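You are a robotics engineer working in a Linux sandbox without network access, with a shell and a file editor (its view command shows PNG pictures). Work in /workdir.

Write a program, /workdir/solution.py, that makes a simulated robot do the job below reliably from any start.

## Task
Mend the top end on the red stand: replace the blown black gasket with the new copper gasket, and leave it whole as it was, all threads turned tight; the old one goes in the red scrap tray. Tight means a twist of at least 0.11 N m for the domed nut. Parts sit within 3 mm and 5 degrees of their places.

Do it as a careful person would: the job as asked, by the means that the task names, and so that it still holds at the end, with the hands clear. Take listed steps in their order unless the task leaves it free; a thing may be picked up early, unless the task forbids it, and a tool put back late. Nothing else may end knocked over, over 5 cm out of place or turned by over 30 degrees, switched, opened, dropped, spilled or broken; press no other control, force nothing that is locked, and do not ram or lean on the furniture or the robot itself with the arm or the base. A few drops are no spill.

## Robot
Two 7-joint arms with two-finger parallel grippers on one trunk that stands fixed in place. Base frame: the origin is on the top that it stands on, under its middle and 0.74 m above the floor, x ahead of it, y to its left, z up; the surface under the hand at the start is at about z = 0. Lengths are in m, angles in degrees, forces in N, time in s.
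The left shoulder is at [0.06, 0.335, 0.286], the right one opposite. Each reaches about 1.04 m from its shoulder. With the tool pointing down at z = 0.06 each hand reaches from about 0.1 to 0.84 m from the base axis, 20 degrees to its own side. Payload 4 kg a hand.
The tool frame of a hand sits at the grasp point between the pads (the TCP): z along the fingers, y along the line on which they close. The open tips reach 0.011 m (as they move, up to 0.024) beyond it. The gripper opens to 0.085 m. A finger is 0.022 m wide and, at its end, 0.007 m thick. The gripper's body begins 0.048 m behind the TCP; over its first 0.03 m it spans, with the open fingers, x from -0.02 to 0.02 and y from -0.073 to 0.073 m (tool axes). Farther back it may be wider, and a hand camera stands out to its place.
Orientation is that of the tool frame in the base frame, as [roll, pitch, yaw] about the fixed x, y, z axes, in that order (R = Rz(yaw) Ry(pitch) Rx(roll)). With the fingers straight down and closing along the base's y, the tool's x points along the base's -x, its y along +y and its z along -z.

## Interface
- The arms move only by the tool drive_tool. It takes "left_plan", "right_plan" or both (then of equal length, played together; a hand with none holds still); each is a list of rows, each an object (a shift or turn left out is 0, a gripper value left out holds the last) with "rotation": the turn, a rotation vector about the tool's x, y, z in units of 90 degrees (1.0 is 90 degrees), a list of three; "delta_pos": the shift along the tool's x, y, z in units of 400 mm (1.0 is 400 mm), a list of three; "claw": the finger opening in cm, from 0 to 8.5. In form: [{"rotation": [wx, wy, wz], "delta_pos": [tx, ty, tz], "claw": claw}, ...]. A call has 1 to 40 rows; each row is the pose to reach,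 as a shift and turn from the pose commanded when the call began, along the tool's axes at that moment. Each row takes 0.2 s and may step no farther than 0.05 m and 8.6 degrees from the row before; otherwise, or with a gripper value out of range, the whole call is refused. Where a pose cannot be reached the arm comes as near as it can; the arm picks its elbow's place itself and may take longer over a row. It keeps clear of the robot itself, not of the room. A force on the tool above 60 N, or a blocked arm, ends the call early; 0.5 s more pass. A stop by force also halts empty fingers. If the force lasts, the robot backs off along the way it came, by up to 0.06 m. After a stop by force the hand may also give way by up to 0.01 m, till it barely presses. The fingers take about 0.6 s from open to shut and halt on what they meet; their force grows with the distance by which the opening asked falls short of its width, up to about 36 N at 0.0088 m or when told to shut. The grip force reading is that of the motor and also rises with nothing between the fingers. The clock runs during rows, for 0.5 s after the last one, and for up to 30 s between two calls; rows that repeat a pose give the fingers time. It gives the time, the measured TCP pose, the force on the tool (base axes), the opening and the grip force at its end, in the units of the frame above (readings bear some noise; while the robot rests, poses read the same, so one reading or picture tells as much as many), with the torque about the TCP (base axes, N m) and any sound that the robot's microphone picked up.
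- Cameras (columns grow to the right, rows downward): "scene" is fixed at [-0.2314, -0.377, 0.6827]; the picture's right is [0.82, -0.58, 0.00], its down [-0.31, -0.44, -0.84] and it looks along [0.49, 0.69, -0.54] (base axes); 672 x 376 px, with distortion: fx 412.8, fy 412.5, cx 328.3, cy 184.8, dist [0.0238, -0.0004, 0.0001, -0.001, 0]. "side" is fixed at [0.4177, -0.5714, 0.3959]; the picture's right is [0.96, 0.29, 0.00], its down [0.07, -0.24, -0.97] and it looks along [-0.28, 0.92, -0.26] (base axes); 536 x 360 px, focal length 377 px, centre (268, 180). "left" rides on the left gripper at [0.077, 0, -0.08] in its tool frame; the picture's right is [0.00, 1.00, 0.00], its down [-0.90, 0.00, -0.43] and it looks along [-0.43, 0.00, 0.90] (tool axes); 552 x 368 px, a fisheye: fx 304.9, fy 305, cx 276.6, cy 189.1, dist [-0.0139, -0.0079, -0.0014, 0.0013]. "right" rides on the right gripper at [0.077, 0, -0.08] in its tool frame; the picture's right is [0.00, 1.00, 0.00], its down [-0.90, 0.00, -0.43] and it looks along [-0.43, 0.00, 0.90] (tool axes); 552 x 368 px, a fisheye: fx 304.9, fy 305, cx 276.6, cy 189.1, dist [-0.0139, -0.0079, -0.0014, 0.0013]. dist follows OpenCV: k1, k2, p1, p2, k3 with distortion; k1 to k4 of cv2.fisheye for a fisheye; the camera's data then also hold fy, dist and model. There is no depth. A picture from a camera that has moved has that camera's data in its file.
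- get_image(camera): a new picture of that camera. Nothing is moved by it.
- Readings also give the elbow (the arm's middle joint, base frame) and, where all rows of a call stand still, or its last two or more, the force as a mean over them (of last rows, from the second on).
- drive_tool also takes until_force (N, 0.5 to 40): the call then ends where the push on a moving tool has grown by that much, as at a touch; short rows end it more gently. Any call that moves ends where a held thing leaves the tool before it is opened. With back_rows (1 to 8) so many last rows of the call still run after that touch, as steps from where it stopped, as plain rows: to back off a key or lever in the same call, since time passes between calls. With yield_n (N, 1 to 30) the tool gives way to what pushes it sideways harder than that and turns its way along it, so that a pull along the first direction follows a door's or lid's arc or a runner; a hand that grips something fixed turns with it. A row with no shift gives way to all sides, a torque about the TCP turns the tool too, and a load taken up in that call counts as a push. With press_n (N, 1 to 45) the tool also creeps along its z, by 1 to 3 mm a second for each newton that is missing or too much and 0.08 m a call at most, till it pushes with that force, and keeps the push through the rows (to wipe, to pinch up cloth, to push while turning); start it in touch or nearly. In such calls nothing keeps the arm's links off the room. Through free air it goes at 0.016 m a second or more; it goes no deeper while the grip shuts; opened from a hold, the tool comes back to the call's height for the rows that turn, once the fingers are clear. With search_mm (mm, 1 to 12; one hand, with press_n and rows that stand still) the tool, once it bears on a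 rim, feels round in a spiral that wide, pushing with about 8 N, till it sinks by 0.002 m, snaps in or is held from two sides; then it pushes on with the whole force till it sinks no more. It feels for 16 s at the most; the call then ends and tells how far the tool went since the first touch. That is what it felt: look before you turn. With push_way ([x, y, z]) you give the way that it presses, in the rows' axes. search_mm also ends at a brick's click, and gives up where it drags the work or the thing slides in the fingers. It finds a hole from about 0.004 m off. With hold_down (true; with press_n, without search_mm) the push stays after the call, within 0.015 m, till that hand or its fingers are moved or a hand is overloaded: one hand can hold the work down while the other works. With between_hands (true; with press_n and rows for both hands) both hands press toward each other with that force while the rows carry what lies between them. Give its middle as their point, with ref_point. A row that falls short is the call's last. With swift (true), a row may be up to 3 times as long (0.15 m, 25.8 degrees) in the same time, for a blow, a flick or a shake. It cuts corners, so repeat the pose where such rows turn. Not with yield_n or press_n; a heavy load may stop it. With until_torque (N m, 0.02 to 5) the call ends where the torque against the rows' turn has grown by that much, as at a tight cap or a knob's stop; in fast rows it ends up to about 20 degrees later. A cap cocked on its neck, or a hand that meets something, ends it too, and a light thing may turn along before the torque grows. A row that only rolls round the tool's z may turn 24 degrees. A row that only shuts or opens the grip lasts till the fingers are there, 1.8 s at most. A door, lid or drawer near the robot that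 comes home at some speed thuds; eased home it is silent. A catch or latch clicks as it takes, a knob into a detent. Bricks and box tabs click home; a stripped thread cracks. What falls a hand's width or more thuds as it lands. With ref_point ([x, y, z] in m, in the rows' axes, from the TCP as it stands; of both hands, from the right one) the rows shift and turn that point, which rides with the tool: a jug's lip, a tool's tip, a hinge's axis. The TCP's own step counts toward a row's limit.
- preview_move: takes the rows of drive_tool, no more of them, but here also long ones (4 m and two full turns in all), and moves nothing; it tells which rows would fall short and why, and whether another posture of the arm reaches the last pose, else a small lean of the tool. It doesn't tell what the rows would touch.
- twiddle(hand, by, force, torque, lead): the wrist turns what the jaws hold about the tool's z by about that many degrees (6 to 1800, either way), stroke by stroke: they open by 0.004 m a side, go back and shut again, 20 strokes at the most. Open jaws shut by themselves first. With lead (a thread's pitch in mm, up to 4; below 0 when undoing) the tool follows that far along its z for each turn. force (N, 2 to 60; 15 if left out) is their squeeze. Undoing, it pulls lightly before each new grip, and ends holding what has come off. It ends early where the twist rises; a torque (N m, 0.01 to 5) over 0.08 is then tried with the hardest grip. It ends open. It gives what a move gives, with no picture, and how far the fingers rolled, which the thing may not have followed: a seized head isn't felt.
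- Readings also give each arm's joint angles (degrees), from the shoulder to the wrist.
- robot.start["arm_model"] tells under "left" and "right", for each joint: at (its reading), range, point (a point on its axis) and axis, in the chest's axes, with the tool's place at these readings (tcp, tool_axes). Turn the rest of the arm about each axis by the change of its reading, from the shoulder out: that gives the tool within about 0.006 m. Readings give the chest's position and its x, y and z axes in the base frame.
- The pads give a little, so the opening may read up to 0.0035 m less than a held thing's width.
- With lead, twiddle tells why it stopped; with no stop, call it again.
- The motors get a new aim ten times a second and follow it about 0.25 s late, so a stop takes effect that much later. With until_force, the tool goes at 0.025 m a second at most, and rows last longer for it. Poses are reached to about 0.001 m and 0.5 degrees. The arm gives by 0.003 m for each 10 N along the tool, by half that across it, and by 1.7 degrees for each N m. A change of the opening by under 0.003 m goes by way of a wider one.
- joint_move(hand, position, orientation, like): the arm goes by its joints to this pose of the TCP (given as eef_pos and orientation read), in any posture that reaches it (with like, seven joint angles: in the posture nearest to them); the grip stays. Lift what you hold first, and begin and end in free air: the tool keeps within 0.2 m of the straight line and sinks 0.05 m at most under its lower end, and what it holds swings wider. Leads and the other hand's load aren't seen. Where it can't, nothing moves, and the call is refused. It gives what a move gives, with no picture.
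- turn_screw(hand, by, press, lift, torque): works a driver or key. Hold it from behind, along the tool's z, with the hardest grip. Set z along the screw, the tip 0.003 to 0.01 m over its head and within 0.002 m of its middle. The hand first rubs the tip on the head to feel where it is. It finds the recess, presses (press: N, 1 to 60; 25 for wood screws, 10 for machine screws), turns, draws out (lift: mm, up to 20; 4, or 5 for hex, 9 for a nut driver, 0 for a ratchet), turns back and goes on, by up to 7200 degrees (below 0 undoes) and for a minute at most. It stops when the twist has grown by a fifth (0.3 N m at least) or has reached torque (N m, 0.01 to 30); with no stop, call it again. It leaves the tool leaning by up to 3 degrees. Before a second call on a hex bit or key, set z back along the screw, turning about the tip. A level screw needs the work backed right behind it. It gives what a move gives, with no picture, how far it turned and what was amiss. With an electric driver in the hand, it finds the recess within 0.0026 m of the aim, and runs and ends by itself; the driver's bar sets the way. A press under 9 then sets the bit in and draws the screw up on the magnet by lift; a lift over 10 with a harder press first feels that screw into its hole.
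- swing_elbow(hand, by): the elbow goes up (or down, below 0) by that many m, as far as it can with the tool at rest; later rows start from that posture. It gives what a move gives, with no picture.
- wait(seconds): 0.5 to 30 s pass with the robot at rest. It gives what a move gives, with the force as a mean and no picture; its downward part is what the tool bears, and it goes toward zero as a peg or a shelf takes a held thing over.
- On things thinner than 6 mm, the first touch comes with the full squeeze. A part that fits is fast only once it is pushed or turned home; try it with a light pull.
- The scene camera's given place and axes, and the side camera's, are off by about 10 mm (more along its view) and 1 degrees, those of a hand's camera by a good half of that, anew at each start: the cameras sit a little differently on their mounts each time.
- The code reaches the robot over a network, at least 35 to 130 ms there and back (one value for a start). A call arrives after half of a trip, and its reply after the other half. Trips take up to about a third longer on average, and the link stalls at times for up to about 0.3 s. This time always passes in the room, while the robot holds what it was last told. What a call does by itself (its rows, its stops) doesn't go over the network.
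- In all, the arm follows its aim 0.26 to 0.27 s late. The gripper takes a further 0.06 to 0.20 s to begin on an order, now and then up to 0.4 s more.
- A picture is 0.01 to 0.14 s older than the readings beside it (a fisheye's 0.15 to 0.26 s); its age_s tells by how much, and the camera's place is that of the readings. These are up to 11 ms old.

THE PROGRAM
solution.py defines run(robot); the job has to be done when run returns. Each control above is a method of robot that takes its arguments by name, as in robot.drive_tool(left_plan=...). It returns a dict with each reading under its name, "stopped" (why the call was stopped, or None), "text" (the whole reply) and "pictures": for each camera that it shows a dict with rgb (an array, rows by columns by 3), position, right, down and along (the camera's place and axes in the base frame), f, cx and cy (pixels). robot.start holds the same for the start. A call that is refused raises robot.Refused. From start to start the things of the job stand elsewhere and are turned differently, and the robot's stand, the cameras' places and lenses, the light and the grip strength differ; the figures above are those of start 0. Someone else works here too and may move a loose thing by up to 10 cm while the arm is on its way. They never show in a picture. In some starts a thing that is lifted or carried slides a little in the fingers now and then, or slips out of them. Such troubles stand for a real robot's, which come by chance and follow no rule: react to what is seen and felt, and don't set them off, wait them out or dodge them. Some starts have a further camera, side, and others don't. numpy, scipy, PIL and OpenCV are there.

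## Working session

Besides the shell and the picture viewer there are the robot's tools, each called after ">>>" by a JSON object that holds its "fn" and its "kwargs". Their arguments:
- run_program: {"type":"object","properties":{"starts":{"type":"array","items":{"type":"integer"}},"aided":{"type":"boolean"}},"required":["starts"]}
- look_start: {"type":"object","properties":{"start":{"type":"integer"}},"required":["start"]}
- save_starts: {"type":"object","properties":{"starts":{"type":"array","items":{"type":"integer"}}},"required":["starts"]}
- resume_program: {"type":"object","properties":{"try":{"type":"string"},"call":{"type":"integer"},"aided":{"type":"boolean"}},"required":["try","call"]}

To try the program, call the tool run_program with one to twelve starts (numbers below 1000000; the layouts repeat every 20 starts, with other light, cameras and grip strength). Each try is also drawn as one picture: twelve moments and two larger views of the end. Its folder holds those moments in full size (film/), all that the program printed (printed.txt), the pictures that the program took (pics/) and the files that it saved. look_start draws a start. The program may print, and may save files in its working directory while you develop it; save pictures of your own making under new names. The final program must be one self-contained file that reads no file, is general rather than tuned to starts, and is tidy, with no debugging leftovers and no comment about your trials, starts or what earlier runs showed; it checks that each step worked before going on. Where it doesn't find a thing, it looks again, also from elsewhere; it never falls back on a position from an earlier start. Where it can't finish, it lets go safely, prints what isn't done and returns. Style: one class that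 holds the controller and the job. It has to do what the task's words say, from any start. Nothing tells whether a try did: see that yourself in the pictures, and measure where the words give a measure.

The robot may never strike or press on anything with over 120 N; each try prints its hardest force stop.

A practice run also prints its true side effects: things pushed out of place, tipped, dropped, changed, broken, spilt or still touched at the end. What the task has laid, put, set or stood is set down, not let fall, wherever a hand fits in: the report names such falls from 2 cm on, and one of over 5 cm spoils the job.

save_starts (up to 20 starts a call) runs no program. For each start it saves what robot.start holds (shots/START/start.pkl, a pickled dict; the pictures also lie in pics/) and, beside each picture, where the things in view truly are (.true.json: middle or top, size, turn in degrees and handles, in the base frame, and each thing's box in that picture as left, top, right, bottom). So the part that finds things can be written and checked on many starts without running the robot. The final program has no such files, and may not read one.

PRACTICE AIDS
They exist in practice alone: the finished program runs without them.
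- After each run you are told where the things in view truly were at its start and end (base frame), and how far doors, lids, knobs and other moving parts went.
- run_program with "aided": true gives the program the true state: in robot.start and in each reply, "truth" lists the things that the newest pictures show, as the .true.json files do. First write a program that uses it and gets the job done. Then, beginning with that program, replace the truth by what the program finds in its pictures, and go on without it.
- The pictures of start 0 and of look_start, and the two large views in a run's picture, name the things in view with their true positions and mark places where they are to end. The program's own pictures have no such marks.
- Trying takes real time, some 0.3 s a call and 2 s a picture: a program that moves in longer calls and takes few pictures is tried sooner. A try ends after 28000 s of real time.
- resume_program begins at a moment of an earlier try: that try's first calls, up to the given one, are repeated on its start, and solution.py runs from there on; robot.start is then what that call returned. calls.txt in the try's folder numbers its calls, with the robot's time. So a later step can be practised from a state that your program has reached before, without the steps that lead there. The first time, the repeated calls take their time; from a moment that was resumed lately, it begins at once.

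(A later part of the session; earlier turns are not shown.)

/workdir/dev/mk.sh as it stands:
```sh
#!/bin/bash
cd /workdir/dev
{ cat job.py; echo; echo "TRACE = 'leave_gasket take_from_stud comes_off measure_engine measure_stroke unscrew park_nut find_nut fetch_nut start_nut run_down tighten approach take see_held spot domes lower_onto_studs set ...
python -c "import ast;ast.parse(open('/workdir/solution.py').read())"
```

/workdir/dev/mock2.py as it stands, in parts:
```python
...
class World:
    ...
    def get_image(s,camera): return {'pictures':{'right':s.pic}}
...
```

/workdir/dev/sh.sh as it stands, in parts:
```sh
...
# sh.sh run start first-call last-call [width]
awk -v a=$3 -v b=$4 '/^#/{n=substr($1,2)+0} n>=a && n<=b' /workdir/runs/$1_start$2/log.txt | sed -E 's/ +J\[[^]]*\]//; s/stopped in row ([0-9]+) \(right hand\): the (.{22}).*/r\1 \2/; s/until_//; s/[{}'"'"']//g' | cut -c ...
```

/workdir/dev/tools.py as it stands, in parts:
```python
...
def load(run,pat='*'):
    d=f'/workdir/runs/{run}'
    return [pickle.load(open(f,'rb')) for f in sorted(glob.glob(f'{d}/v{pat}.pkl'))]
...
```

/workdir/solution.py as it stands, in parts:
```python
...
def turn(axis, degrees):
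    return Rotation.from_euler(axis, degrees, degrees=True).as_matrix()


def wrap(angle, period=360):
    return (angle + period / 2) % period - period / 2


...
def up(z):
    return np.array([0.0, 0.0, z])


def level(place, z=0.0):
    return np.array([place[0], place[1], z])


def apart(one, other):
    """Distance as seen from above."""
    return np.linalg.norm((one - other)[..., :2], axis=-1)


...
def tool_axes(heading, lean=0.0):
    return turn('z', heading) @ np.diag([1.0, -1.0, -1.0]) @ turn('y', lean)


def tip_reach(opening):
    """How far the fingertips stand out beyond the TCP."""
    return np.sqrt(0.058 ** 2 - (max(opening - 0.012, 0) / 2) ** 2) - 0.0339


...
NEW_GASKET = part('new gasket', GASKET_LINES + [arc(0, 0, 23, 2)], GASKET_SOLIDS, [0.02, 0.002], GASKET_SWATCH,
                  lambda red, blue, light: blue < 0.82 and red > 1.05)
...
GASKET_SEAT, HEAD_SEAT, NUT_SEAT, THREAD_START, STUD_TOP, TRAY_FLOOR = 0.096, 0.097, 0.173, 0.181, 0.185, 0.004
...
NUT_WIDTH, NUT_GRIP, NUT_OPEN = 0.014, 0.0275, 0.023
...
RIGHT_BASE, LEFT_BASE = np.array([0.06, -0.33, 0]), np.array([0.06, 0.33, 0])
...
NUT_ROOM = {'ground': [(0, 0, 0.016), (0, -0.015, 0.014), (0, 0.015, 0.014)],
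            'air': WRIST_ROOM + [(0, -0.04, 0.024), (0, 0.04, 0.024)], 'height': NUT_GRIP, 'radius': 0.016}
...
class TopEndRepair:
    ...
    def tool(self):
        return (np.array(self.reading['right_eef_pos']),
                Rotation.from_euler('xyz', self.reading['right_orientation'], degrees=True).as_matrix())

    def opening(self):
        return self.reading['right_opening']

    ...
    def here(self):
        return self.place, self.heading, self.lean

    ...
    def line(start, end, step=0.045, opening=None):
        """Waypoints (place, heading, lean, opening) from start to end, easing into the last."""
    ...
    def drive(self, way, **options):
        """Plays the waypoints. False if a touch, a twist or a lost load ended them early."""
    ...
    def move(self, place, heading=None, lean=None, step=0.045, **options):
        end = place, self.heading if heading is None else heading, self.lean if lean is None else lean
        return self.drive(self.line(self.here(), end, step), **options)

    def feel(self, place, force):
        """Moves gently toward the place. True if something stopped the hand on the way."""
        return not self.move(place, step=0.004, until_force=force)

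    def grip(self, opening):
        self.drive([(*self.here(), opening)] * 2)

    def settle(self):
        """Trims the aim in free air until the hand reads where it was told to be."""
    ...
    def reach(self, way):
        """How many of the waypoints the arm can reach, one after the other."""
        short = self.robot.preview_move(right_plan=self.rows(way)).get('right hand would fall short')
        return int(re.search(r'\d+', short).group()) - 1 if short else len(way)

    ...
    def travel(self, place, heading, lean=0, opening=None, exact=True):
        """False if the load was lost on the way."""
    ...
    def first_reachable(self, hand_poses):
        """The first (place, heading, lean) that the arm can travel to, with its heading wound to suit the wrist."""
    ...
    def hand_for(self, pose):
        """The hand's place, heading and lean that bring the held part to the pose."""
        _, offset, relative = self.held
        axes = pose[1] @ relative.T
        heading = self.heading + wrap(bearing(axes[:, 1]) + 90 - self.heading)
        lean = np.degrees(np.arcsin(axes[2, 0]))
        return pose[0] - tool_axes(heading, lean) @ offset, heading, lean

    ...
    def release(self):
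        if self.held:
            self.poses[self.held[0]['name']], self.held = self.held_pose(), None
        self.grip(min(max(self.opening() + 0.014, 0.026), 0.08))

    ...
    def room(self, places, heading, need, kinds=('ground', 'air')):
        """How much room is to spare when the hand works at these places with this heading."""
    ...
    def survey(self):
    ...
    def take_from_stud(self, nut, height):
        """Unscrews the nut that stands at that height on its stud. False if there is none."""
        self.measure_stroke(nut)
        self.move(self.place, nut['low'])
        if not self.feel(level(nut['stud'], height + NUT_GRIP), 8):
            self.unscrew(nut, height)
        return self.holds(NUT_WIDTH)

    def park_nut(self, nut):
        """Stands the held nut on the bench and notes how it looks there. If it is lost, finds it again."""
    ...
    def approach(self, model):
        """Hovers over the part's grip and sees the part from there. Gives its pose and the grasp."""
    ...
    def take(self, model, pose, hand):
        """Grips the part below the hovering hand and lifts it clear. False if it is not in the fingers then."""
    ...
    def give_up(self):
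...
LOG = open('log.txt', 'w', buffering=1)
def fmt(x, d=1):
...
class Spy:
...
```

```bash
cd /workdir/dev; grep -v PIC ../runs/016_start47/log.txt | sed -E 's/ +J\[[^]]*\]//; s/stopped in row ([0-9]+) \(right hand\): the (.{22}).*/r\1 \2/; s/until_//; s/[{}'"'"']//g' | cut -c1-170 | head -70; python - <<'E'
import json,glob
T={}
for f in glob.glob('/workdir/shots/7/pics/*.true.json'):
    for x in json.load(open(f))['things']: T[x['name']]=x
for k,v in T.items(): print(k,{a:b for a,b in v.items() if a not in('name','box')})
E
```

```text
TRUTH try 0.0 0.0195 tab [(blown bl, [0.269, 0.023, 0.005], 0, -90.0, [0.004, 0.006])]
#2 566.9  n5 [269.9,-28.2,49.7] h90.2 F[0.5,0.0,-0.4] M[0.0,0.01,0.0] o27.5 g0.1
#3 567.7 settle n1 [270.1,-28.3,49.9] h90.2 F[0.4,0.3,0.6] M[-0.01,0.01,0.0] o27.5 g0.1
#4 568.5 settle n1 [268.5,-27.9,49.7] h89.7 F[-0.2,-0.3,0.8] M[0.02,-0.02,0.0] o27.5 g0.0
#5 570.5 feel n11 [267.9,-27.9,27.7] h89.7 F[-0.7,0.2,1.9] M[-0.03,0.01,-0.01] o27.5 g0.1 force: 3 STOP r8 force on the tool chan
#6 571.3  n1 [268.0,-27.7,27.7] h89.7 F[-0.5,-0.8,1.0] M[-0.02,-0.05,0.03] o27.5 g0.1
#7 577.1 grip n2 [268.2,-27.1,29.1] h89.7 F[0.2,-0.2,3.7] M[0.01,-0.03,-0.03] o20.3 g0.4
TRUTH gripped [(blown bl, [0.268, 0.024, 0.005], 0, -90.0, [0.004, 0.006])]
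#9 578.7  n5 [268.9,-27.3,42.8] h89.7 F[-0.1,-0.5,1.4] M[0.01,-0.01,0.04] o19.3 g0.0
TRUTH lifted [(blown bl, [0.268, 0.024, 0.005], 0, -90.0, [0.004, 0.006])]
#11 580.4 feel n6 [269.0,-27.6,29.3] h89.7 F[0.2,-0.4,0.2] M[0.03,0.01,0.01] o19.3 g0.0 force: 2 STOP r5 force on the tool chan
#12 581.6 grip n2 [268.4,-28.4,29.6] h89.7 F[0.7,0.3,-0.1] M[0.02,0.0,0.04] o27.7 g0.1
#13 582.9  n4 [268.6,-27.2,59.8] h89.7 F[-0.2,-0.1,0.4] M[0.0,-0.01,0.0] o27.7 g0.1
TRUTH try 0.0015 0.0195 tab [(blown bl, [0.268, 0.024, 0.005], 0, -90.0, [0.004, 0.006])]
#15 584.2  n3 [267.2,-26.8,49.9] h89.7 F[0.2,0.0,0.2] M[-0.01,-0.01,0.01] o27.7 g0.1
#16 584.9 settle n1 [267.3,-26.9,50.0] h89.7 F[-1.6,0.8,-0.3] M[-0.01,-0.02,0.0] o27.7 g0.0
#17 585.7 settle n1 [268.0,-27.5,50.0] h90.2 F[-0.1,0.6,0.8] M[0.0,0.0,0.01] o27.7 g0.0
#18 587.8 feel n11 [267.5,-28.2,27.7] h90.2 F[-0.4,-0.6,1.5] M[0.02,0.0,0.0] o27.7 g0.5 force: 3 STOP r8 force on the tool chan
#19 588.5  n1 [268.2,-27.3,27.7] h90.3 F[0.0,-1.2,5.9] M[-0.04,0.11,0.0] o28.0 g1.0
#20 589.9 grip n2 [268.4,-26.5,29.1] h90.3 F[-0.5,-0.9,8.5] M[0.02,0.06,-0.02] o18.2 g1.3
TRUTH gripped [(blown bl, [0.269, 0.025, 0.005], 0, -91.0, [0.004, 0.006])]
#22 591.5  n5 [268.1,-27.1,40.7] h90.3 F[0.5,1.3,-1.2] M[-0.02,-0.03,0.01] o19.5 g0.0
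TRUTH lifted [(blown bl, [0.269, 0.025, 0.005], 0, -91.0, [0.004, 0.006])]
#24 593.1 feel n6 [269.1,-27.6,29.2] h90.3 F[0.3,-0.3,1.1] M[-0.02,0.03,0.0] o19.5 g0.1 force: 2 STOP r5 force on the tool chan
#25 594.4 grip n2 [268.4,-26.7,29.5] h90.3 F[0.2,1.0,0.1] M[-0.01,-0.03,0.01] o27.5 g0.1
#26 595.9  n4 [269.4,-27.9,60.7] h90.3 F[0.2,0.5,-0.6] M[0.02,0.01,-0.02] o27.5 g0.0
TRUTH try 0.003 0.0195 tab [(blown bl, [0.269, 0.025, 0.005], 0, -91.0, [0.004, 0.006])]
#28 597.2  n3 [268.2,-27.2,50.1] h89.5 F[-0.3,0.8,0.4] M[0.03,-0.04,-0.03] o27.5 g0.1
#29 597.9 settle n1 [269.0,-26.5,50.1] h89.0 F[0.3,-0.5,0.6] M[-0.02,-0.04,0.02] o27.5 g0.0
#30 598.7 settle n1 [268.9,-26.6,50.1] h89.0 F[0.0,-0.6,0.1] M[0.05,0.02,-0.02] o27.5 g0.1
#31 600.9 feel n11 [267.8,-25.5,27.7] h89.0 F[0.5,-0.7,0.3] M[0.0,-0.02,0.01] o27.5 g0.6 force: 3 STOP r8 force on the tool chan
#32 601.8  n2 [267.8,-25.4,27.6] h89.0 F[0.0,-0.8,6.9] M[-0.05,0.1,0.01] o27.5 g0.5
#33 603.0 grip n2 [267.8,-24.8,28.4] h89.0 F[0.0,-0.5,7.1] M[0.02,0.05,-0.02] o19.7 g1.5
TRUTH gripped [(blown bl, [0.268, 0.025, 0.005], 0, -91.0, [0.004, 0.006])]
#35 604.6  n5 [268.0,-25.2,39.1] h89.0 F[-0.4,0.3,0.5] M[-0.01,0.0,-0.01] o19.4 g0.0
TRUTH lifted [(blown bl, [0.268, 0.025, 0.005], 0, -91.0, [0.004, 0.006])]
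#37 606.1 feel n6 [267.0,-25.1,29.5] h89.0 F[-0.6,-0.9,1.7] M[-0.03,0.0,0.0] o19.4 g0.0 force: 2 STOP r4 force on the tool chan
#38 607.7 grip n2 [267.0,-25.6,29.5] h89.0 F[-0.1,0.4,0.2] M[-0.03,-0.01,0.01] o27.4 g0.1
#39 609.1  n4 [267.6,-26.6,60.7] h89.0 F[-0.4,0.0,-0.6] M[0.01,-0.02,0.0] o27.4 g0.0
TRUTH try 0.0015 0.017 tab [(blown bl, [0.268, 0.025, 0.005], 0, -90.0, [0.004, 0.006])]
#41 610.3  n3 [267.6,-26.5,50.4] h90.0 F[0.4,-1.1,-0.1] M[0.0,0.0,0.0] o27.4 g0.0
#42 612.4 feel n11 [267.1,-26.0,27.6] h90.0 F[0.5,-1.1,0.7] M[0.0,0.05,0.0] o27.4 g0.2 force: 3 STOP r7 force on the tool chan
#43 613.1  n1 [267.5,-26.2,27.5] h90.0 F[-1.2,1.4,3.4] M[-0.02,0.08,0.0] o28.2 g0.6
#44 614.5 grip n2 [267.9,-26.2,28.9] h89.9 F[-0.2,0.0,8.4] M[0.01,0.01,0.01] o17.6 g1.8
TRUTH gripped [(blown bl, [0.268, 0.025, 0.005], 0, -91.0, [0.004, 0.006])]
#46 616.1  n5 [268.2,-26.4,42.5] h89.9 F[0.1,0.6,0.1] M[0.0,0.0,0.0] o16.7 g0.0
TRUTH lifted [(blown bl, [0.268, 0.025, 0.005], 0, -91.0, [0.004, 0.006])]
#48 617.7 feel n6 [268.6,-27.2,29.8] h90.0 F[0.5,0.3,1.4] M[-0.04,0.03,-0.02] o16.7 g0.6 force: 2 STOP r5 force on the tool chan
#49 619.1 grip n2 [267.8,-26.4,29.4] h89.9 F[0.0,0.3,-0.6] M[-0.02,0.02,0.0] o27.8 g0.1
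#50 620.5  n4 [267.9,-26.1,59.4] h90.0 F[0.3,-0.2,0.2] M[0.04,-0.01,0.0] o27.8 g0.0
TRUTH try 0.0015 0.0 tab [(blown bl, [0.268, 0.025, 0.005], 0, -91.0, [0.004, 0.006])]
#52 621.7  n3 [266.8,-27.4,49.2] h89.1 F[0.2,-0.9,0.7] M[0.01,-0.01,0.01] o27.8 g0.0
#53 622.4 settle n1 [266.8,-25.7,51.1] h88.8 F[-0.5,-0.5,0.6] M[0.01,0.0,0.01] o27.8 g0.0
#54 623.2 settle n1 [265.9,-26.2,49.8] h88.7 F[-0.3,0.1,0.4] M[0.0,0.01,0.02] o27.8 g0.2
#55 625.2 feel n11 [267.3,-25.8,27.5] h88.7 F[0.3,0.2,0.5] M[0.0,0.0,0.01] o27.8 g0.1 force: 3 STOP r7 force on the tool chan
#56 626.0  n1 [266.8,-26.3,27.5] h88.7 F[0.5,-0.5,3.2] M[-0.04,0.01,0.03] o27.8 g0.0
#57 627.4 grip n2 [266.9,-25.5,29.2] h88.8 F[0.8,0.8,6.4] M[0.01,0.0,-0.03] o0.0 g18.8
TRUTH gripped [(blown bl, [0.268, 0.026, 0.005], 0, -91.0, [0.004, 0.006])]
#59 628.6  n5 [265.9,-27.1,31.1] h88.8 F[0.5,-0.3,0.5] M[-0.02,-0.03,-0.02] o0.0 g23.0  STOP r3 held thing left the to
TRUTH lifted [(blown bl, [0.267, 0.025, 0.005], 0, -91.0, [0.004, 0.006])]
#61 629.7 feel n6 [267.0,-27.2,29.4] h88.8 F[-0.1,-0.1,0.4] M[0.0,0.02,0.02] o0.0 g19.1 force: 2 STOP r3 force on the tool chan
#62 630.9 grip n2 [266.9,-27.2,29.3] h88.8 F[-0.3,-0.9,0.0] M[-0.01,0.04,0.05] o27.8 g0.0
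#63 632.3  n4 [267.4,-27.3,59.8] h88.7 F[0.3,-0.2,0.5] M[0.01,-0.02,-0.03] o27.8 g0.1
TRUTH try 0.0015 0.068 wide [(blown bl, [0.268, 0.025, 0.005], 0, -91.0, [0.004, 0.006])]
#65 633.9  n5 [269.4,35.1,49.9] h88.8 F[-0.2,0.4,0.8] M[0.02,0.02,-0.01] o77.3 g0.0
#66 634.7 settle n1 [268.1,34.9,49.7] h89.3 F[0.2,-0.1,0.1] M[-0.01,0.0,-0.03] o77.3 g0.1
#67 637.2 feel n11 [267.3,35.6,17.7] h89.3 F[1.0,-0.5,1.2] M[-0.03,-0.06,-0.03] o77.5 g0.5 force: 3 STOP r10 force on the tool chan
#68 638.0  n1 [267.7,35.6,17.6] h89.3 F[-0.8,-0.9,2.9] M[0.03,-0.03,0.0] o77.5 g0.1
#69 639.4 grip n2 [267.7,36.0,21.3] h89.3 F[-0.8,-0.8,11.2] M[0.01,0.06,0.0] o69.6 g4.2
TRUTH gripped [(blown bl, [0.268, 0.026, 0.005], 0, -91.0, [0.004, 0.006])]
new copper gasket {'centre': [0.412, 0.085, 0.021], 'size': [0.125, 0.071, 0.002], 'yaw': -90.0, 'tilt': 0, 'foot_top_z': [0.02, 0.022]}
finned cylinder head {'centre': [0.284, 0.208, 0.129], 'size': [0.107, 0.094, 0.063], 'yaw': -90.0, 'tilt': 0, 'foot_top_z': [0.097, 0.161]}
camshaft {'centre': [0.285, 0.215, 0.151], 'size': [0.072, 0.04, 0.04], 'yaw': -90.0, 'tilt': 0, 'foot_top_z': [0.131, 0.172]}
rocker carrier {'centre': [0.285, 0.205, 0.162], 'size': [0.076, 0.066, 0.049], 'yaw': -90.0, 'tilt': 0, 'foot_top_z': [0.137, 0.186]}
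domed nut {'centre': [0.309, 0.176, 0.182], 'size': [0.017, 0.017, 0.018], 'yaw': -90.0, 'tilt': 0, 'foot_top_z': [0.173, 0.191]}
blown black gasket {'centre': [0.285, 0.195, 0.097], 'size': [0.125, 0.071, 0.002], 'yaw': -90.0, 'tilt': 0, 'foot_top_z': [0.096, 0.098]}
scrap tray {'top': [0.272, 0.015, 0.004], 'size': [0.164, 0.119], 'yaw': -90.0}
top end leaflet {'centre': [0.585, 0.192, 0.133], 'size': [0.42, 0.193, 0.265], 'yaw': -91.0, 'tilt': 0, 'foot_top_z': [0.0, 0.265]}
wooden gasket rest {'centre': [0.412, 0.1, 0.01], 'size': [0.1, 0.09, 0.02], 'yaw': -90.0, 'tilt': 0, 'foot_top_z': [0.0, 0.02]}
red scrap tray {'centre': [0.272, 0.015, 0.012], 'size': [0.17, 0.125, 0.024], 'yaw': -90.0, 'tilt': 0, 'foot_top_z': [0.0, 0.024]}
steel parts pan {'centre': [0.415, 0.38, 0.008], 'size': [0.15, 0.1, 0.016], 'yaw': -90.0, 'tilt': 0, 'foot_top_z': [0.0, 0.016]}
ramp plate {'centre': [0.45, -0.15, 0.007], 'size': [0.08, 0.08, 0.014], 'yaw': -90.0, 'tilt': 0, 'foot_top_z': [0.0, 0.015]}
folded grey shorts {'centre': [0.442, 0.711, 0.024], 'size': [0.317, 0.278, 0.016], 'yaw': 1.0, 'tilt': 0, 'foot_top_z': [0.016, 0.032]}
```

```bash
cd /workdir/dev; cat > x3.py <<'E'

LEAN_ROOM = {'ground': [(0.02, 0, 0.03), (-0.03, 0, 0.04), (-0.08, 0, 0.04)], 'air': [(-x, 0, 0.075) for x in (0, 0.06, 0.12, 0.18, 0.24, 0.3)], 'height': 0.02, 'radius': 0.016}
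GK_ROOM = {'ground': [(0.03, 0, 0.045), (-0.01, 0, 0.045), (-0.06, 0, 0.035)], 'air': LEAN_ROOM['air'], 'height': 0.02, 'radius': 0.016}
def run(robot):
    spy = Spy(robot); c = TopEndRepair(spy)
    def T(tag, *names):
        r = spy.get_image(camera='right')
        L = [x for x in r['truth'] if any(n in x['name'] for n in names) and x['centre'][2] < 0.09]
        print('TRUTH', tag, [(x['name'][:8], x.get('centre'), x.get('tilt'), x.get('yaw'), x.get('foot_top_z')) for x in L], file=LOG)
        return L[0] if L else None
    def lean_spot(need, lean):
        places = c.bench['points'][c.bench['ground'] > 0.015]; hs = np.arange(-180, 180, 15)
        merits = np.array([c.room(places, h, need) for h in hs])
        merits = np.minimum(merits, 0.016) - 0.02 * apart(places, c.engine[0]) - 1e-4 * np.abs(wrap(hs[:, None] - np.degrees(np.arctan2(*(places - RIGHT_BASE).T[1::-1]))))
        for _ in range(60):
            w, b = np.unravel_index(merits.argmax(), merits.shape)
            hand = c.first_reachable([(level(places[b], 0.02), hs[w], lean)])
            if hand:
                print('SPOT', fmt(hand), merits[w, b], c.room(places[b][None], hs[w], need), file=LOG); return hand
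            merits[w, apart(places, places[b]) < 0.03] = -np.inf
        raise RuntimeError('no lean spot')
    def nut_exp():
        nut = c.nuts[0]; c.take_from_stud(nut, NUT_SEAT)
        for k in range(3):
            p, h, l = lean_spot(LEAN_ROOM, 65)
            c.travel(p + up(0.03), h, l); c.feel(p - up(0.015), 2.5); c.release(); c.move(c.place + up(0.07)); 
            c.travel(level(p, 0.08), h, 0, opening=0.03); n = T('laid', 'domed'); q = level(np.array(n['centre'])); axis = h + 180
            print('AXIS', axis, file=LOG)
            for off in ((90, 45, 180), (-60, 135, 180), (-120, 20, 180))[k]:
                hand = c.first_reachable([(level(q, 0.08), h + off, 0)])
                if hand and c.room(q[None], h + off, NUT_ROOM, ['air'])[0] > 0:
                    c.travel(*hand, opening=0.03); T(f'close {off}', 'domed')
            if k == 0:
                for hand in HANDS:
                    c.travel(*hand, opening=0.085, exact=False); T('high', 'domed')
            if n['tilt'] > 50:
                lean = (-15, 0, -15)[k]; a = turn('z', axis) @ [1, 0, 0]; shift = (0.003, 0.003, 0.0)[k]
                A = tool_axes(axis, lean); tcp = q + a * shift - level(A[:, 2]) * 0.0175
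                hand = c.first_reachable([(level(tcp, 0.027), axis, lean)])
                if not hand: print('NOREACH', file=LOG); return
                c.travel(level(tcp, 0.08), *hand[1:], opening=0.03); T('over', 'domed'); c.travel(level(tcp, 0.045), *hand[1:]); c.feel(level(tcp, 0.015), 3); c.move(c.place + up(0.001)); c.grip(0.0); c.move(c.place + up(0.04), step=0.02); T('in hand', 'domed')
                p, h, l = lean_spot(LEAN_ROOM, (65, 65, 58)[k])
                c.travel(p + up(0.03), h, l); c.feel(p - up(0.015), 2.5); T('down', 'domed'); c.release(); T('let go', 'domed'); c.move(c.place + up(0.07))
                c.travel(level(p + turn('z', h) @ [0.02, 0, 0], 0.08), h, 0, opening=0.03); n = T('stood', 'domed'); q = level(np.array(n['centre']))
                if n['tilt'] > 50: print('STILL LYING', file=LOG); return
            c.travel(level(q, 0.08), c.heading, 0, opening=0.03); T('standing', 'domed'); c.travel(level(q, 0.048), c.heading); c.feel(level(q, NUT_GRIP), 6); c.grip(0.0)
        c.park_nut(nut)
    def gasket_exp():
        pose, hand = c.approach(NEW_GASKET); c.take(NEW_GASKET, pose, hand); c.taken.pop('tab'); c.taken.pop('head')
        p, h, l = lean_spot(GK_ROOM, 60)
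        hand = c.first_reachable([c.hand_for((level(p), turn('z', h - 90)))])
        c.travel(hand[0] + up(0.03), *hand[1:]); c.feel(hand[0] - up(0.005), 3); c.release(); c.move(c.place + up(0.06))
        for how, lean, ask, press in (('wide', 60, 0.070, 0), ('wide', 60, 0.068, 0), ('wide', 60, 0.066, 0.001), ('wide', 40, 0.069, 0.0005), ('wide', 70, 0.069, 0.0005),
                                      ('bore', 0, 0.021, 0.0005), ('bore', 0, 0.024, 0.002), ('wide', 0, 0.069, 0.004), ('wide', 15, 0.069, 0.001), ('tab', 60, 0.020, 0.0005), ('tab', 30, 0.020, 0.0005)):
            g = T(f'try {how} {lean} {ask} {press}', 'copper'); R = turn('z', g['yaw'] + 90); mid = level(np.array(g['centre'])) + R @ [0, 0.0105, 0]
            h = c.heading + wrap(g['yaw'] + 180 - c.heading); op = {'wide': 0.076, 'bore': 0.012, 'tab': 0.027}[how]
            A = tool_axes(h, lean); corner = lambda o: A @ [-0.011 * np.sign(lean), 0, tip_reach(o)]
            at = mid + R @ {'wide': (0, -0.0034, 0), 'bore': (0, 0, 0), 'tab': (0, -0.055, 0)}[how] - corner(op)
            if not c.reach([(at, h, lean, None)]): print('NOREACH', file=LOG); continue
            c.drive(c.line(c.here(), (at + up(0.03), h, lean), opening=op)); c.settle()
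            c.feel(at - up(0.008), 2.5); print('tip z', fmt(c.tool()[0] + corner(op)), file=LOG)
            c.move(c.place + up(corner(op)[2] - corner(ask)[2] - press)); c.grip(ask); print('tip z', fmt(c.tool()[0] + corner(c.opening())), file=LOG)
            c.move(c.place + up(0.02), step=0.003); T('lifted', 'copper')
            c.feel(c.place - up(0.03), 2); c.grip(op); c.move(level(c.place, 0.06))
    HANDS = []
    inner = c.look_from
    def look_from(poses):
        v = inner(poses)
        if v and not c.engine: HANDS.append(c.here())
        return v
    c.look_from = look_from
    c.survey()
    for exp in (nut_exp, gasket_exp):
        try: exp()
        except Exception:
            print(traceback.format_exc()[-500:]); print(traceback.format_exc(), file=LOG); c.give_up()
E
./mk.sh; cat x3.py >> ../solution.py; python -c "import ast;ast.parse(open('/workdir/solution.py').read())"
```

```text
(no output)
```

>>> {"fn": "run_program", "kwargs": {"starts": [108,105,107,103,100,111], "aided": true}}

```text
start 108: the program ran to its end; ended at 432 s after 295 calls; force stops 0; side effects: none; picture: runs/019_start108/film.png
truly, at the start (base frame, m): new copper gasket middle [0.315, 0.127, 0.021], turned -95.0 degrees; finned cylinder head middle [0.184, 0.259, 0.129], turned -90.0 degrees; camshaft middle [0.185, 0.265, 0.151], turned -90.0 degrees; rocker carrier middle [0.185, 0.255, 0.162], turned -90.0 degrees; domed nut middle [0.161, 0.284, 0.182], turned -90.0 degrees; domed nut middle [0.209, 0.284, 0.182], turned -90.0 degrees; domed nut middle [0.161, 0.226, 0.182], turned -90.0 degrees; domed nut middle [0.209, 0.226, 0.182], turned -90.0 degrees; blown black gasket middle [0.185, 0.245, 0.097], turned -90.0 degrees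; scrap tray top [0.172, 0.065, 0.004], turned -90.0 degrees; wooden gasket rest middle [0.317, 0.142, 0.01], turned -95.0 degrees; top end leaflet middle [0.498, 0.257, 0.133], turned -89.0 degrees; ramp plate middle [0.35, -0.1, 0.007], turned -90.0 degrees; steel parts pan middle [0.315, 0.43, 0.008], turned -90.0 degrees; black starter ratchet middle [0.25, -0.1, 0.005], turned -90.0 degrees; red scrap tray middle [0.172, 0.065, 0.012], turned -90.0 degrees
truly, at the end (base frame, m): new copper gasket middle [0.315, 0.127, 0.021], turned -95.0 degrees; finned cylinder head middle [0.184, 0.259, 0.129], turned -90.0 degrees; camshaft middle [0.185, 0.265, 0.151], turned -90.0 degrees; rocker carrier middle [0.185, 0.255, 0.162], turned -90.0 degrees; domed nut middle [0.161, 0.284, 0.182], turned -90.0 degrees; domed nut middle [0.209, 0.284, 0.182], turned -90.0 degrees; domed nut middle [0.161, 0.226, 0.182], turned -90.0 degrees; domed nut middle [-0.106, 0.304, 0.009], turned -10.0 degrees; blown black gasket middle [0.185, 0.245, 0.097], turned -90.0 degrees; scrap tray top [0.172, 0.065, 0.004], turned -90.0 degrees; top end leaflet middle [0.506, 0.273, 0.133], turned -88.0 degrees; wooden gasket rest middle [0.317, 0.142, 0.01], turned -95.0 degrees; red scrap tray middle [0.172, 0.065, 0.012], turned -90.0 degrees; beige shorts middle [0.037, 0.761, 0.028], its own corners (two of the hem, then the upper outer ends) [[-0.037, 0.753, 0.001], [0.053, 0.854, 0.002], [0.003, 0.811, 0.023], [0.137, 0.8, 0.001]], the middle of its top edge [0.099, 0.815, 0.017], 20% lying open; steel parts pan middle [0.315, 0.43, 0.008], turned -90.0 degrees; ramp plate middle [0.35, -0.1, 0.007], turned -90.0 degrees
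p()
         ~~~^^
  File "solution.py", line 1238, in nut_exp
    c.travel(level(p + turn('z', h) @ [0.02, 0, 0], 0.08), h, 0, opening=0.03); n = T('stood', 'domed'); q = level(np.array(n['centre']))
    ~~~~~~~~^^^^^^^^^^^^^^^^^^^^^^^^^^^^^^^^^^^^^^^^^^^^^^^^^^^^^^^^^^^^^^^^^^
  File "solution.py", line 285, in travel
    self.settle()
    ~~~~~~~~~~~^^
  File "solution.py", line 237, in settle
    raise RuntimeError('the arm fell short of its aim')
RuntimeError: the arm fell short of its aim

run
    try: exp()
         ~~~^^
  File "solution.py", line 1243, in gasket_exp
    pose, hand = c.approach(NEW_GASKET); c.take(NEW_GASKET, pose, hand); c.taken.pop('tab'); c.taken.pop('head')
                 ~~~~~~~~~~^^^^^^^^^^^^
  File "solution.py", line 1179, in outer
    try: out = inner(self, *a, **k)
               ~~~~~^^^^^^^^^^^^^^^
  File "solution.py", line 943, in approach
    raise RuntimeError(f'the {model["name"]} is out of reach')
RuntimeError: the new gasket is out of reach

start 105: the program ran to its end; ended at 343 s after 223 calls; force stops 0; side effects: none; picture: runs/019_start105/film.png
truly, at the start (base frame, m): new copper gasket middle [0.326, 0.077, 0.021], turned -89.0 degrees; finned cylinder head middle [0.184, 0.209, 0.129], turned -90.0 degrees; camshaft middle [0.185, 0.215, 0.151], turned -90.0 degrees; rocker carrier middle [0.185, 0.205, 0.162], turned -90.0 degrees; domed nut middle [0.161, 0.234, 0.182], turned -90.0 degrees; domed nut middle [0.209, 0.234, 0.182], turned -90.0 degrees; domed nut middle [0.161, 0.176, 0.182], turned -90.0 degrees; domed nut middle [0.209, 0.176, 0.182], turned -90.0 degrees; blown black gasket middle [0.185, 0.195, 0.097], turned -90.0 degrees; scrap tray top [0.172, 0.015,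 0.004], turned -90.0 degrees; wooden gasket rest middle [0.325, 0.092, 0.01], turned -89.0 degrees; top end leaflet middle [0.513, 0.25, 0.133], turned -86.0 degrees; red scrap tray middle [0.172, 0.015, 0.012], turned -90.0 degrees; steel parts pan middle [0.315, 0.38, 0.008], turned -90.0 degrees; ramp plate middle [0.35, -0.15, 0.007], turned -90.0 degrees; black starter ratchet middle [0.25, -0.15, 0.005], turned -90.0 degrees
truly, at the end (base frame, m): new copper gasket middle [0.044, 0.161, 0.001], turned -45.0 degrees; finned cylinder head middle [0.184, 0.209, 0.129], turned -90.0 degrees; camshaft middle [0.185, 0.215, 0.151], turned -90.0 degrees; rocker carrier middle [0.185, 0.205, 0.162], turned -90.0 degrees; domed nut middle [0.161, 0.234, 0.182], turned -90.0 degrees; domed nut middle [0.209, 0.234, 0.182], turned -90.0 degrees; domed nut middle [0.161, 0.176, 0.182], turned -90.0 degrees; domed nut middle [0.475, -0.015, 0.007], turned -82.0 degrees; blown black gasket middle [0.185, 0.195, 0.097], turned -90.0 degrees; scrap tray top [0.172, 0.014, 0.004], turned -90.0 degrees; red scrap tray middle [0.172, 0.014, 0.012], turned -90.0 degrees; wooden gasket rest middle [0.325, 0.092, 0.01], turned -89.0 degrees; long steel sleeve middle [0.175, -0.155, 0.02], turned -90.0 degrees; black starter ratchet middle [0.25, -0.15, 0.005], turned -90.0 degrees; steel parts pan middle [0.315, 0.38, 0.008], turned -90.0 degrees; ramp plate middle [0.35, -0.15, 0.007], turned -90.0 degrees
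Traceback (most recent call last):
  File "solution.py", line 1268, in run
    try: exp()
         ~~~^^
  File "solution.py", line 1229, in nut_exp
    c.travel(*hand, opening=0.085, exact=False); T('high', 'domed')
    ~~~~~~~~^^^^^^^^^^^^^^^^^^^^^^^^^^^^^^^^^^^
  File "solution.py", line 277, in travel
    raise RuntimeError('there is no way for the arm')
RuntimeError: there is no way for the arm

start 107: the program ran to its end; ended at 477 s after 304 calls; force stops 0; side effects: none; picture: runs/019_start107/film.png
truly, at the start (base frame, m): new copper gasket middle [0.412, 0.085, 0.021], turned -90.0 degrees; finned cylinder head middle [0.284, 0.208, 0.129], turned -90.0 degrees; camshaft middle [0.285, 0.215, 0.151], turned -90.0 degrees; rocker carrier middle [0.285, 0.205, 0.162], turned -90.0 degrees; domed nut middle [0.261, 0.234, 0.182], turned -90.0 degrees; domed nut middle [0.309, 0.234, 0.182], turned -90.0 degrees; domed nut middle [0.261, 0.176, 0.182], turned -90.0 degrees; domed nut middle [0.309, 0.176, 0.182], turned -90.0 degrees; blown black gasket middle [0.285, 0.195, 0.097], turned -90.0 degrees; scrap tray top [0.272, 0.015, 0.004], turned -90.0 degrees; wooden gasket rest middle [0.412, 0.1, 0.01], turned -90.0 degrees; red scrap tray middle [0.272, 0.015, 0.012], turned -90.0 degrees; top end leaflet middle [0.585, 0.192, 0.133], turned -91.0 degrees; long steel sleeve middle [0.275, -0.155, 0.02], turned -90.0 degrees; black starter ratchet middle [0.35, -0.15, 0.005], turned -90.0 degrees
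truly, at the end (base frame, m): new copper gasket middle [0.128, 0.159, 0.001], turned -78.0 degrees; finned cylinder head middle [0.284, 0.208, 0.129], turned -90.0 degrees; camshaft middle [0.285, 0.215, 0.151], turned -90.0 degrees; rocker carrier middle [0.285, 0.205, 0.162], turned -90.0 degrees; domed nut middle [0.261, 0.234, 0.182], turned -90.0 degrees; domed nut middle [0.309, 0.234, 0.182], turned -90.0 degrees; domed nut middle [0.261, 0.176, 0.182], turned -90.0 degrees; domed nut middle [0.082, 0.124, 0.007], turned 86.0 degrees; blown black gasket middle [0.285, 0.195, 0.097], turned -90.0 degrees; scrap tray top [0.272, 0.015, 0.004], turned -90.0 degrees; red scrap tray middle [0.272, 0.015, 0.012], turned -90.0 degrees; wooden gasket rest middle [0.412, 0.1, 0.01], turned -90.0 degrees; long steel sleeve middle [0.275, -0.155, 0.02], turned -90.0 degrees; black starter ratchet middle [0.35, -0.15, 0.005], turned -90.0 degrees; steel parts pan middle [0.415, 0.38, 0.008], turned -90.0 degrees; finned sheave middle [0.29, -0.26, 0.013], turned -90.0 degrees

start 103: the program ran to its end; ended at 196 s after 133 calls; force stops 0; side effects: none; picture: runs/019_start103/film.png
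truly, at the start (base frame, m): new copper gasket middle [0.423, 0.019, 0.021], turned -80.0 degrees; finned cylinder head middle [0.284, 0.109, 0.129], turned -90.0 degrees; camshaft middle [0.285, 0.115, 0.151], turned -90.0 degrees; rocker carrier middle [0.285, 0.105, 0.162], turned -90.0 degrees; domed nut middle [0.261, 0.134, 0.182], turned -90.0 degrees; domed nut middle [0.309, 0.134, 0.182], turned -90.0 degrees; domed nut middle [0.261, 0.076, 0.182], turned -90.0 degrees; domed nut middle [0.309, 0.076, 0.182], turned -90.0 degrees; blown black gasket middle [0.285, 0.095, 0.097], turned -90.0 degrees; scrap tray top [0.272, -0.085, 0.004], turned -90.0 degrees; red scrap tray middle [0.272, -0.085, 0.012], turned -90.0 degrees; wooden gasket rest middle [0.421, 0.034, 0.01], turned -80.0 degrees; top end leaflet middle [0.61, 0.065, 0.133], turned -86.0 degrees; long steel sleeve middle [0.275, -0.255, 0.02], turned -90.0 degrees; steel parts pan middle [0.415, 0.28, 0.008], turned -90.0 degrees; black starter ratchet middle [0.35, -0.25, 0.005], turned -90.0 degrees
truly, at the end (base frame, m): new copper gasket middle [0.423, 0.019, 0.021], turned -80.0 degrees; finned cylinder head middle [0.284, 0.109, 0.129], turned -90.0 degrees; camshaft middle [0.285, 0.115, 0.151], turned -90.0 degrees; rocker carrier middle [0.285, 0.105, 0.162], turned -90.0 degrees; domed nut middle [0.261, 0.134, 0.182], turned -90.0 degrees; domed nut middle [0.309, 0.134, 0.182], turned -90.0 degrees; domed nut middle [0.261, 0.076, 0.182], turned -90.0 degrees; domed nut middle [0.482, -0.13, 0.007], turned -100.0 degrees; blown black gasket middle [0.285, 0.095, 0.097], turned -90.0 degrees; scrap tray top [0.272, -0.085, 0.004], turned -90.0 degrees; top end leaflet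 middle [0.61, 0.065, 0.133], turned -86.0 degrees; wooden gasket rest middle [0.421, 0.034, 0.01], turned -80.0 degrees; beige shorts middle [0.137, 0.611, 0.028], its own corners (two of the hem, then the upper outer ends) [[0.063, 0.603, 0.001], [0.153, 0.704, 0.002], [0.103, 0.661, 0.023], [0.237, 0.65, 0.001]], the middle of its top edge [0.199, 0.665, 0.017], 20% lying open; red scrap tray middle [0.272, -0.085, 0.012], turned -90.0 degrees; steel parts pan middle [0.415, 0.28, 0.008], turned -90.0 degrees; ramp plate middle [0.45, -0.25, 0.007], turned -90.0 degrees
Traceback (most recent call last):
  File "solution.py", line 1268, in run
    try: exp()
         ~~~^^
  File "solution.py", line 1229, in nut_exp
    c.travel(*hand, opening=0.085, exact=False); T('high', 'domed')
    ~~~~~~~~^^^^^^^^^^^^^^^^^^^^^^^^^^^^^^^^^^^
  File "solution.py", line 277, in travel
    raise RuntimeError('there is no way for the arm')
RuntimeError: there is no way for the arm

run
    try: exp()
         ~~~^^
  File "solution.py", line 1243, in gasket_exp
    pose, hand = c.approach(NEW_GASKET); c.take(NEW_GASKET, pose, hand); c.taken.pop('tab'); c.taken.pop('head')
                 ~~~~~~~~~~^^^^^^^^^^^^
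  File "solution.py", line 1179, in outer
    try: out = inner(self, *a, **k)
               ~~~~~^^^^^^^^^^^^^^^
  File "solution.py", line 943, in approach
    raise RuntimeError(f'the {model["name"]} is out of reach')
RuntimeError: the new gasket is out of reach

start 100: the program ran to its end; ended at 446 s after 321 calls; force stops 0; side effects: none; picture: runs/019_start100/film.png
truly, at the start (base frame, m): new copper gasket middle [0.328, 0.023, 0.021], turned -78.0 degrees; finned cylinder head middle [0.184, 0.208, 0.129], turned -90.0 degrees; camshaft middle [0.185, 0.215, 0.151], turned -90.0 degrees; rocker carrier middle [0.185, 0.205, 0.162], turned -90.0 degrees; domed nut middle [0.161, 0.234, 0.182], turned -90.0 degrees; domed nut middle [0.209, 0.234, 0.182], turned -90.0 degrees; domed nut middle [0.161, 0.176, 0.182], turned -90.0 degrees; domed nut middle [0.209, 0.176, 0.182], turned -90.0 degrees; blown black gasket middle [0.185, 0.195, 0.097], turned -90.0 degrees; scrap tray top [0.172, 0.015, 0.004], turned -90.0 degrees; top end leaflet middle [0.511, 0.147, 0.133], turned -94.0 degrees; wooden gasket rest middle [0.325, 0.038, 0.01], turned -78.0 degrees; steel parts pan middle [0.315, 0.38, 0.008], turned -90.0 degrees; folded grey shorts middle [0.342, 0.711, 0.024], turned 1.0 degrees; ramp plate middle [0.35, -0.15, 0.007], turned -90.0 degrees; folded grey shorts middle [0.356, 0.704, 0.008], turned -1.0 degrees
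truly, at the end (base frame, m): new copper gasket middle [0.303, 0.152, 0.001], turned -121.0 degrees; finned cylinder head middle [0.184, 0.208, 0.129], turned -90.0 degrees; camshaft middle [0.185, 0.215, 0.151], turned -90.0 degrees; rocker carrier middle [0.185, 0.205, 0.162], turned -90.0 degrees; domed nut middle [0.161, 0.234, 0.182], turned -90.0 degrees; domed nut middle [0.209, 0.234, 0.182], turned -90.0 degrees; domed nut middle [0.161, 0.176, 0.182], turned -90.0 degrees; domed nut middle [-0.119, 0.385, 0.009], turned -126.0 degrees; blown black gasket middle [0.185, 0.195, 0.097], turned -90.0 degrees; scrap tray top [0.172, 0.014, 0.004], turned -90.0 degrees; wooden gasket rest middle [0.325, 0.038, 0.01], turned -78.0 degrees; red scrap tray middle [0.172, 0.014, 0.012], turned -90.0 degrees; top end leaflet middle [0.511, 0.147, 0.133], turned -94.0 degrees; black starter ratchet middle [0.25, -0.15, 0.005], turned -90.0 degrees; steel parts pan middle [0.315, 0.38, 0.008], turned -90.0 degrees; ramp plate middle [0.35, -0.15, 0.007], turned -90.0 degrees
eback (most recent call last):
  File "solution.py", line 1268, in run
    try: exp()
         ~~~^^
  File "solution.py", line 1238, in nut_exp
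    c.travel(level(p + turn('z', h) @ [0.02, 0, 0], 0.08), h, 0, opening=0.03); n = T('stood', 'domed'); q = level(np.array(n['centre']))
    ~~~~~~~~^^^^^^^^^^^^^^^^^^^^^^^^^^^^^^^^^^^^^^^^^^^^^^^^^^^^^^^^^^^^^^^^^^
  File "solution.py", line 277, in travel
    raise RuntimeError('there is no way for the arm')
RuntimeError: there is no way for the arm

start 111: the program ran to its end; ended at 458 s after 282 calls; force stops 0; side effects: none; picture: runs/019_start111/film.png
truly, at the start (base frame, m): new copper gasket middle [0.415, -0.05, 0.021], turned -100.0 degrees; finned cylinder head middle [0.284, 0.159, 0.129], turned -90.0 degrees; camshaft middle [0.285, 0.165, 0.151], turned -90.0 degrees; rocker carrier middle [0.285, 0.155, 0.162], turned -90.0 degrees; domed nut middle [0.261, 0.184, 0.182], turned -90.0 degrees; domed nut middle [0.309, 0.184, 0.182], turned -90.0 degrees; domed nut middle [0.261, 0.126, 0.182], turned -90.0 degrees; domed nut middle [0.309, 0.126, 0.182], turned -90.0 degrees; blown black gasket middle [0.285, 0.145, 0.097], turned -90.0 degrees; scrap tray top [0.272, -0.035, 0.004], turned -90.0 degrees; top end leaflet middle [0.587, 0.115, 0.133], turned -90.0 degrees; wooden gasket rest middle [0.418, -0.035, 0.01], turned -100.0 degrees; ramp plate middle [0.45, -0.2, 0.007], turned -90.0 degrees; black starter ratchet middle [0.35, -0.2, 0.005], turned -90.0 degrees; red scrap tray middle [0.272, -0.035, 0.012], turned -90.0 degrees
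truly, at the end (base frame, m): new copper gasket middle [0.132, 0.155, 0.012], turned -76.0 degrees; finned cylinder head middle [0.284, 0.159, 0.129], turned -90.0 degrees; camshaft middle [0.285, 0.165, 0.151], turned -90.0 degrees; rocker carrier middle [0.285, 0.155, 0.162], turned -90.0 degrees; domed nut middle [0.261, 0.184, 0.182], turned -90.0 degrees; domed nut middle [0.309, 0.184, 0.182], turned -90.0 degrees; domed nut middle [0.261, 0.126, 0.182], turned -90.0 degrees; domed nut middle [0.126, 0.181, 0.007], turned 178.0 degrees; blown black gasket middle [0.285, 0.145, 0.097], turned -90.0 degrees; scrap tray top [0.272, -0.035, 0.004], turned -90.0 degrees; red scrap tray middle [0.272, -0.035, 0.012], turned -90.0 degrees; wooden gasket rest middle [0.418, -0.035, 0.01], turned -100.0 degrees; long steel sleeve middle [0.275, -0.205, 0.02], turned -90.0 degrees; steel parts pan middle [0.415, 0.33, 0.008], turned -90.0 degrees; black starter ratchet middle [0.35, -0.2, 0.005], turned -90.0 degrees; beige shorts middle [0.137, 0.661, 0.028], its own corners (two of the hem, then the upper outer ends) [[0.063, 0.653, 0.001], [0.153, 0.754, 0.002], [0.103, 0.711, 0.023], [0.237, 0.7, 0.001]], the middle of its top edge [0.199, 0.715, 0.017], 20% lying open
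```

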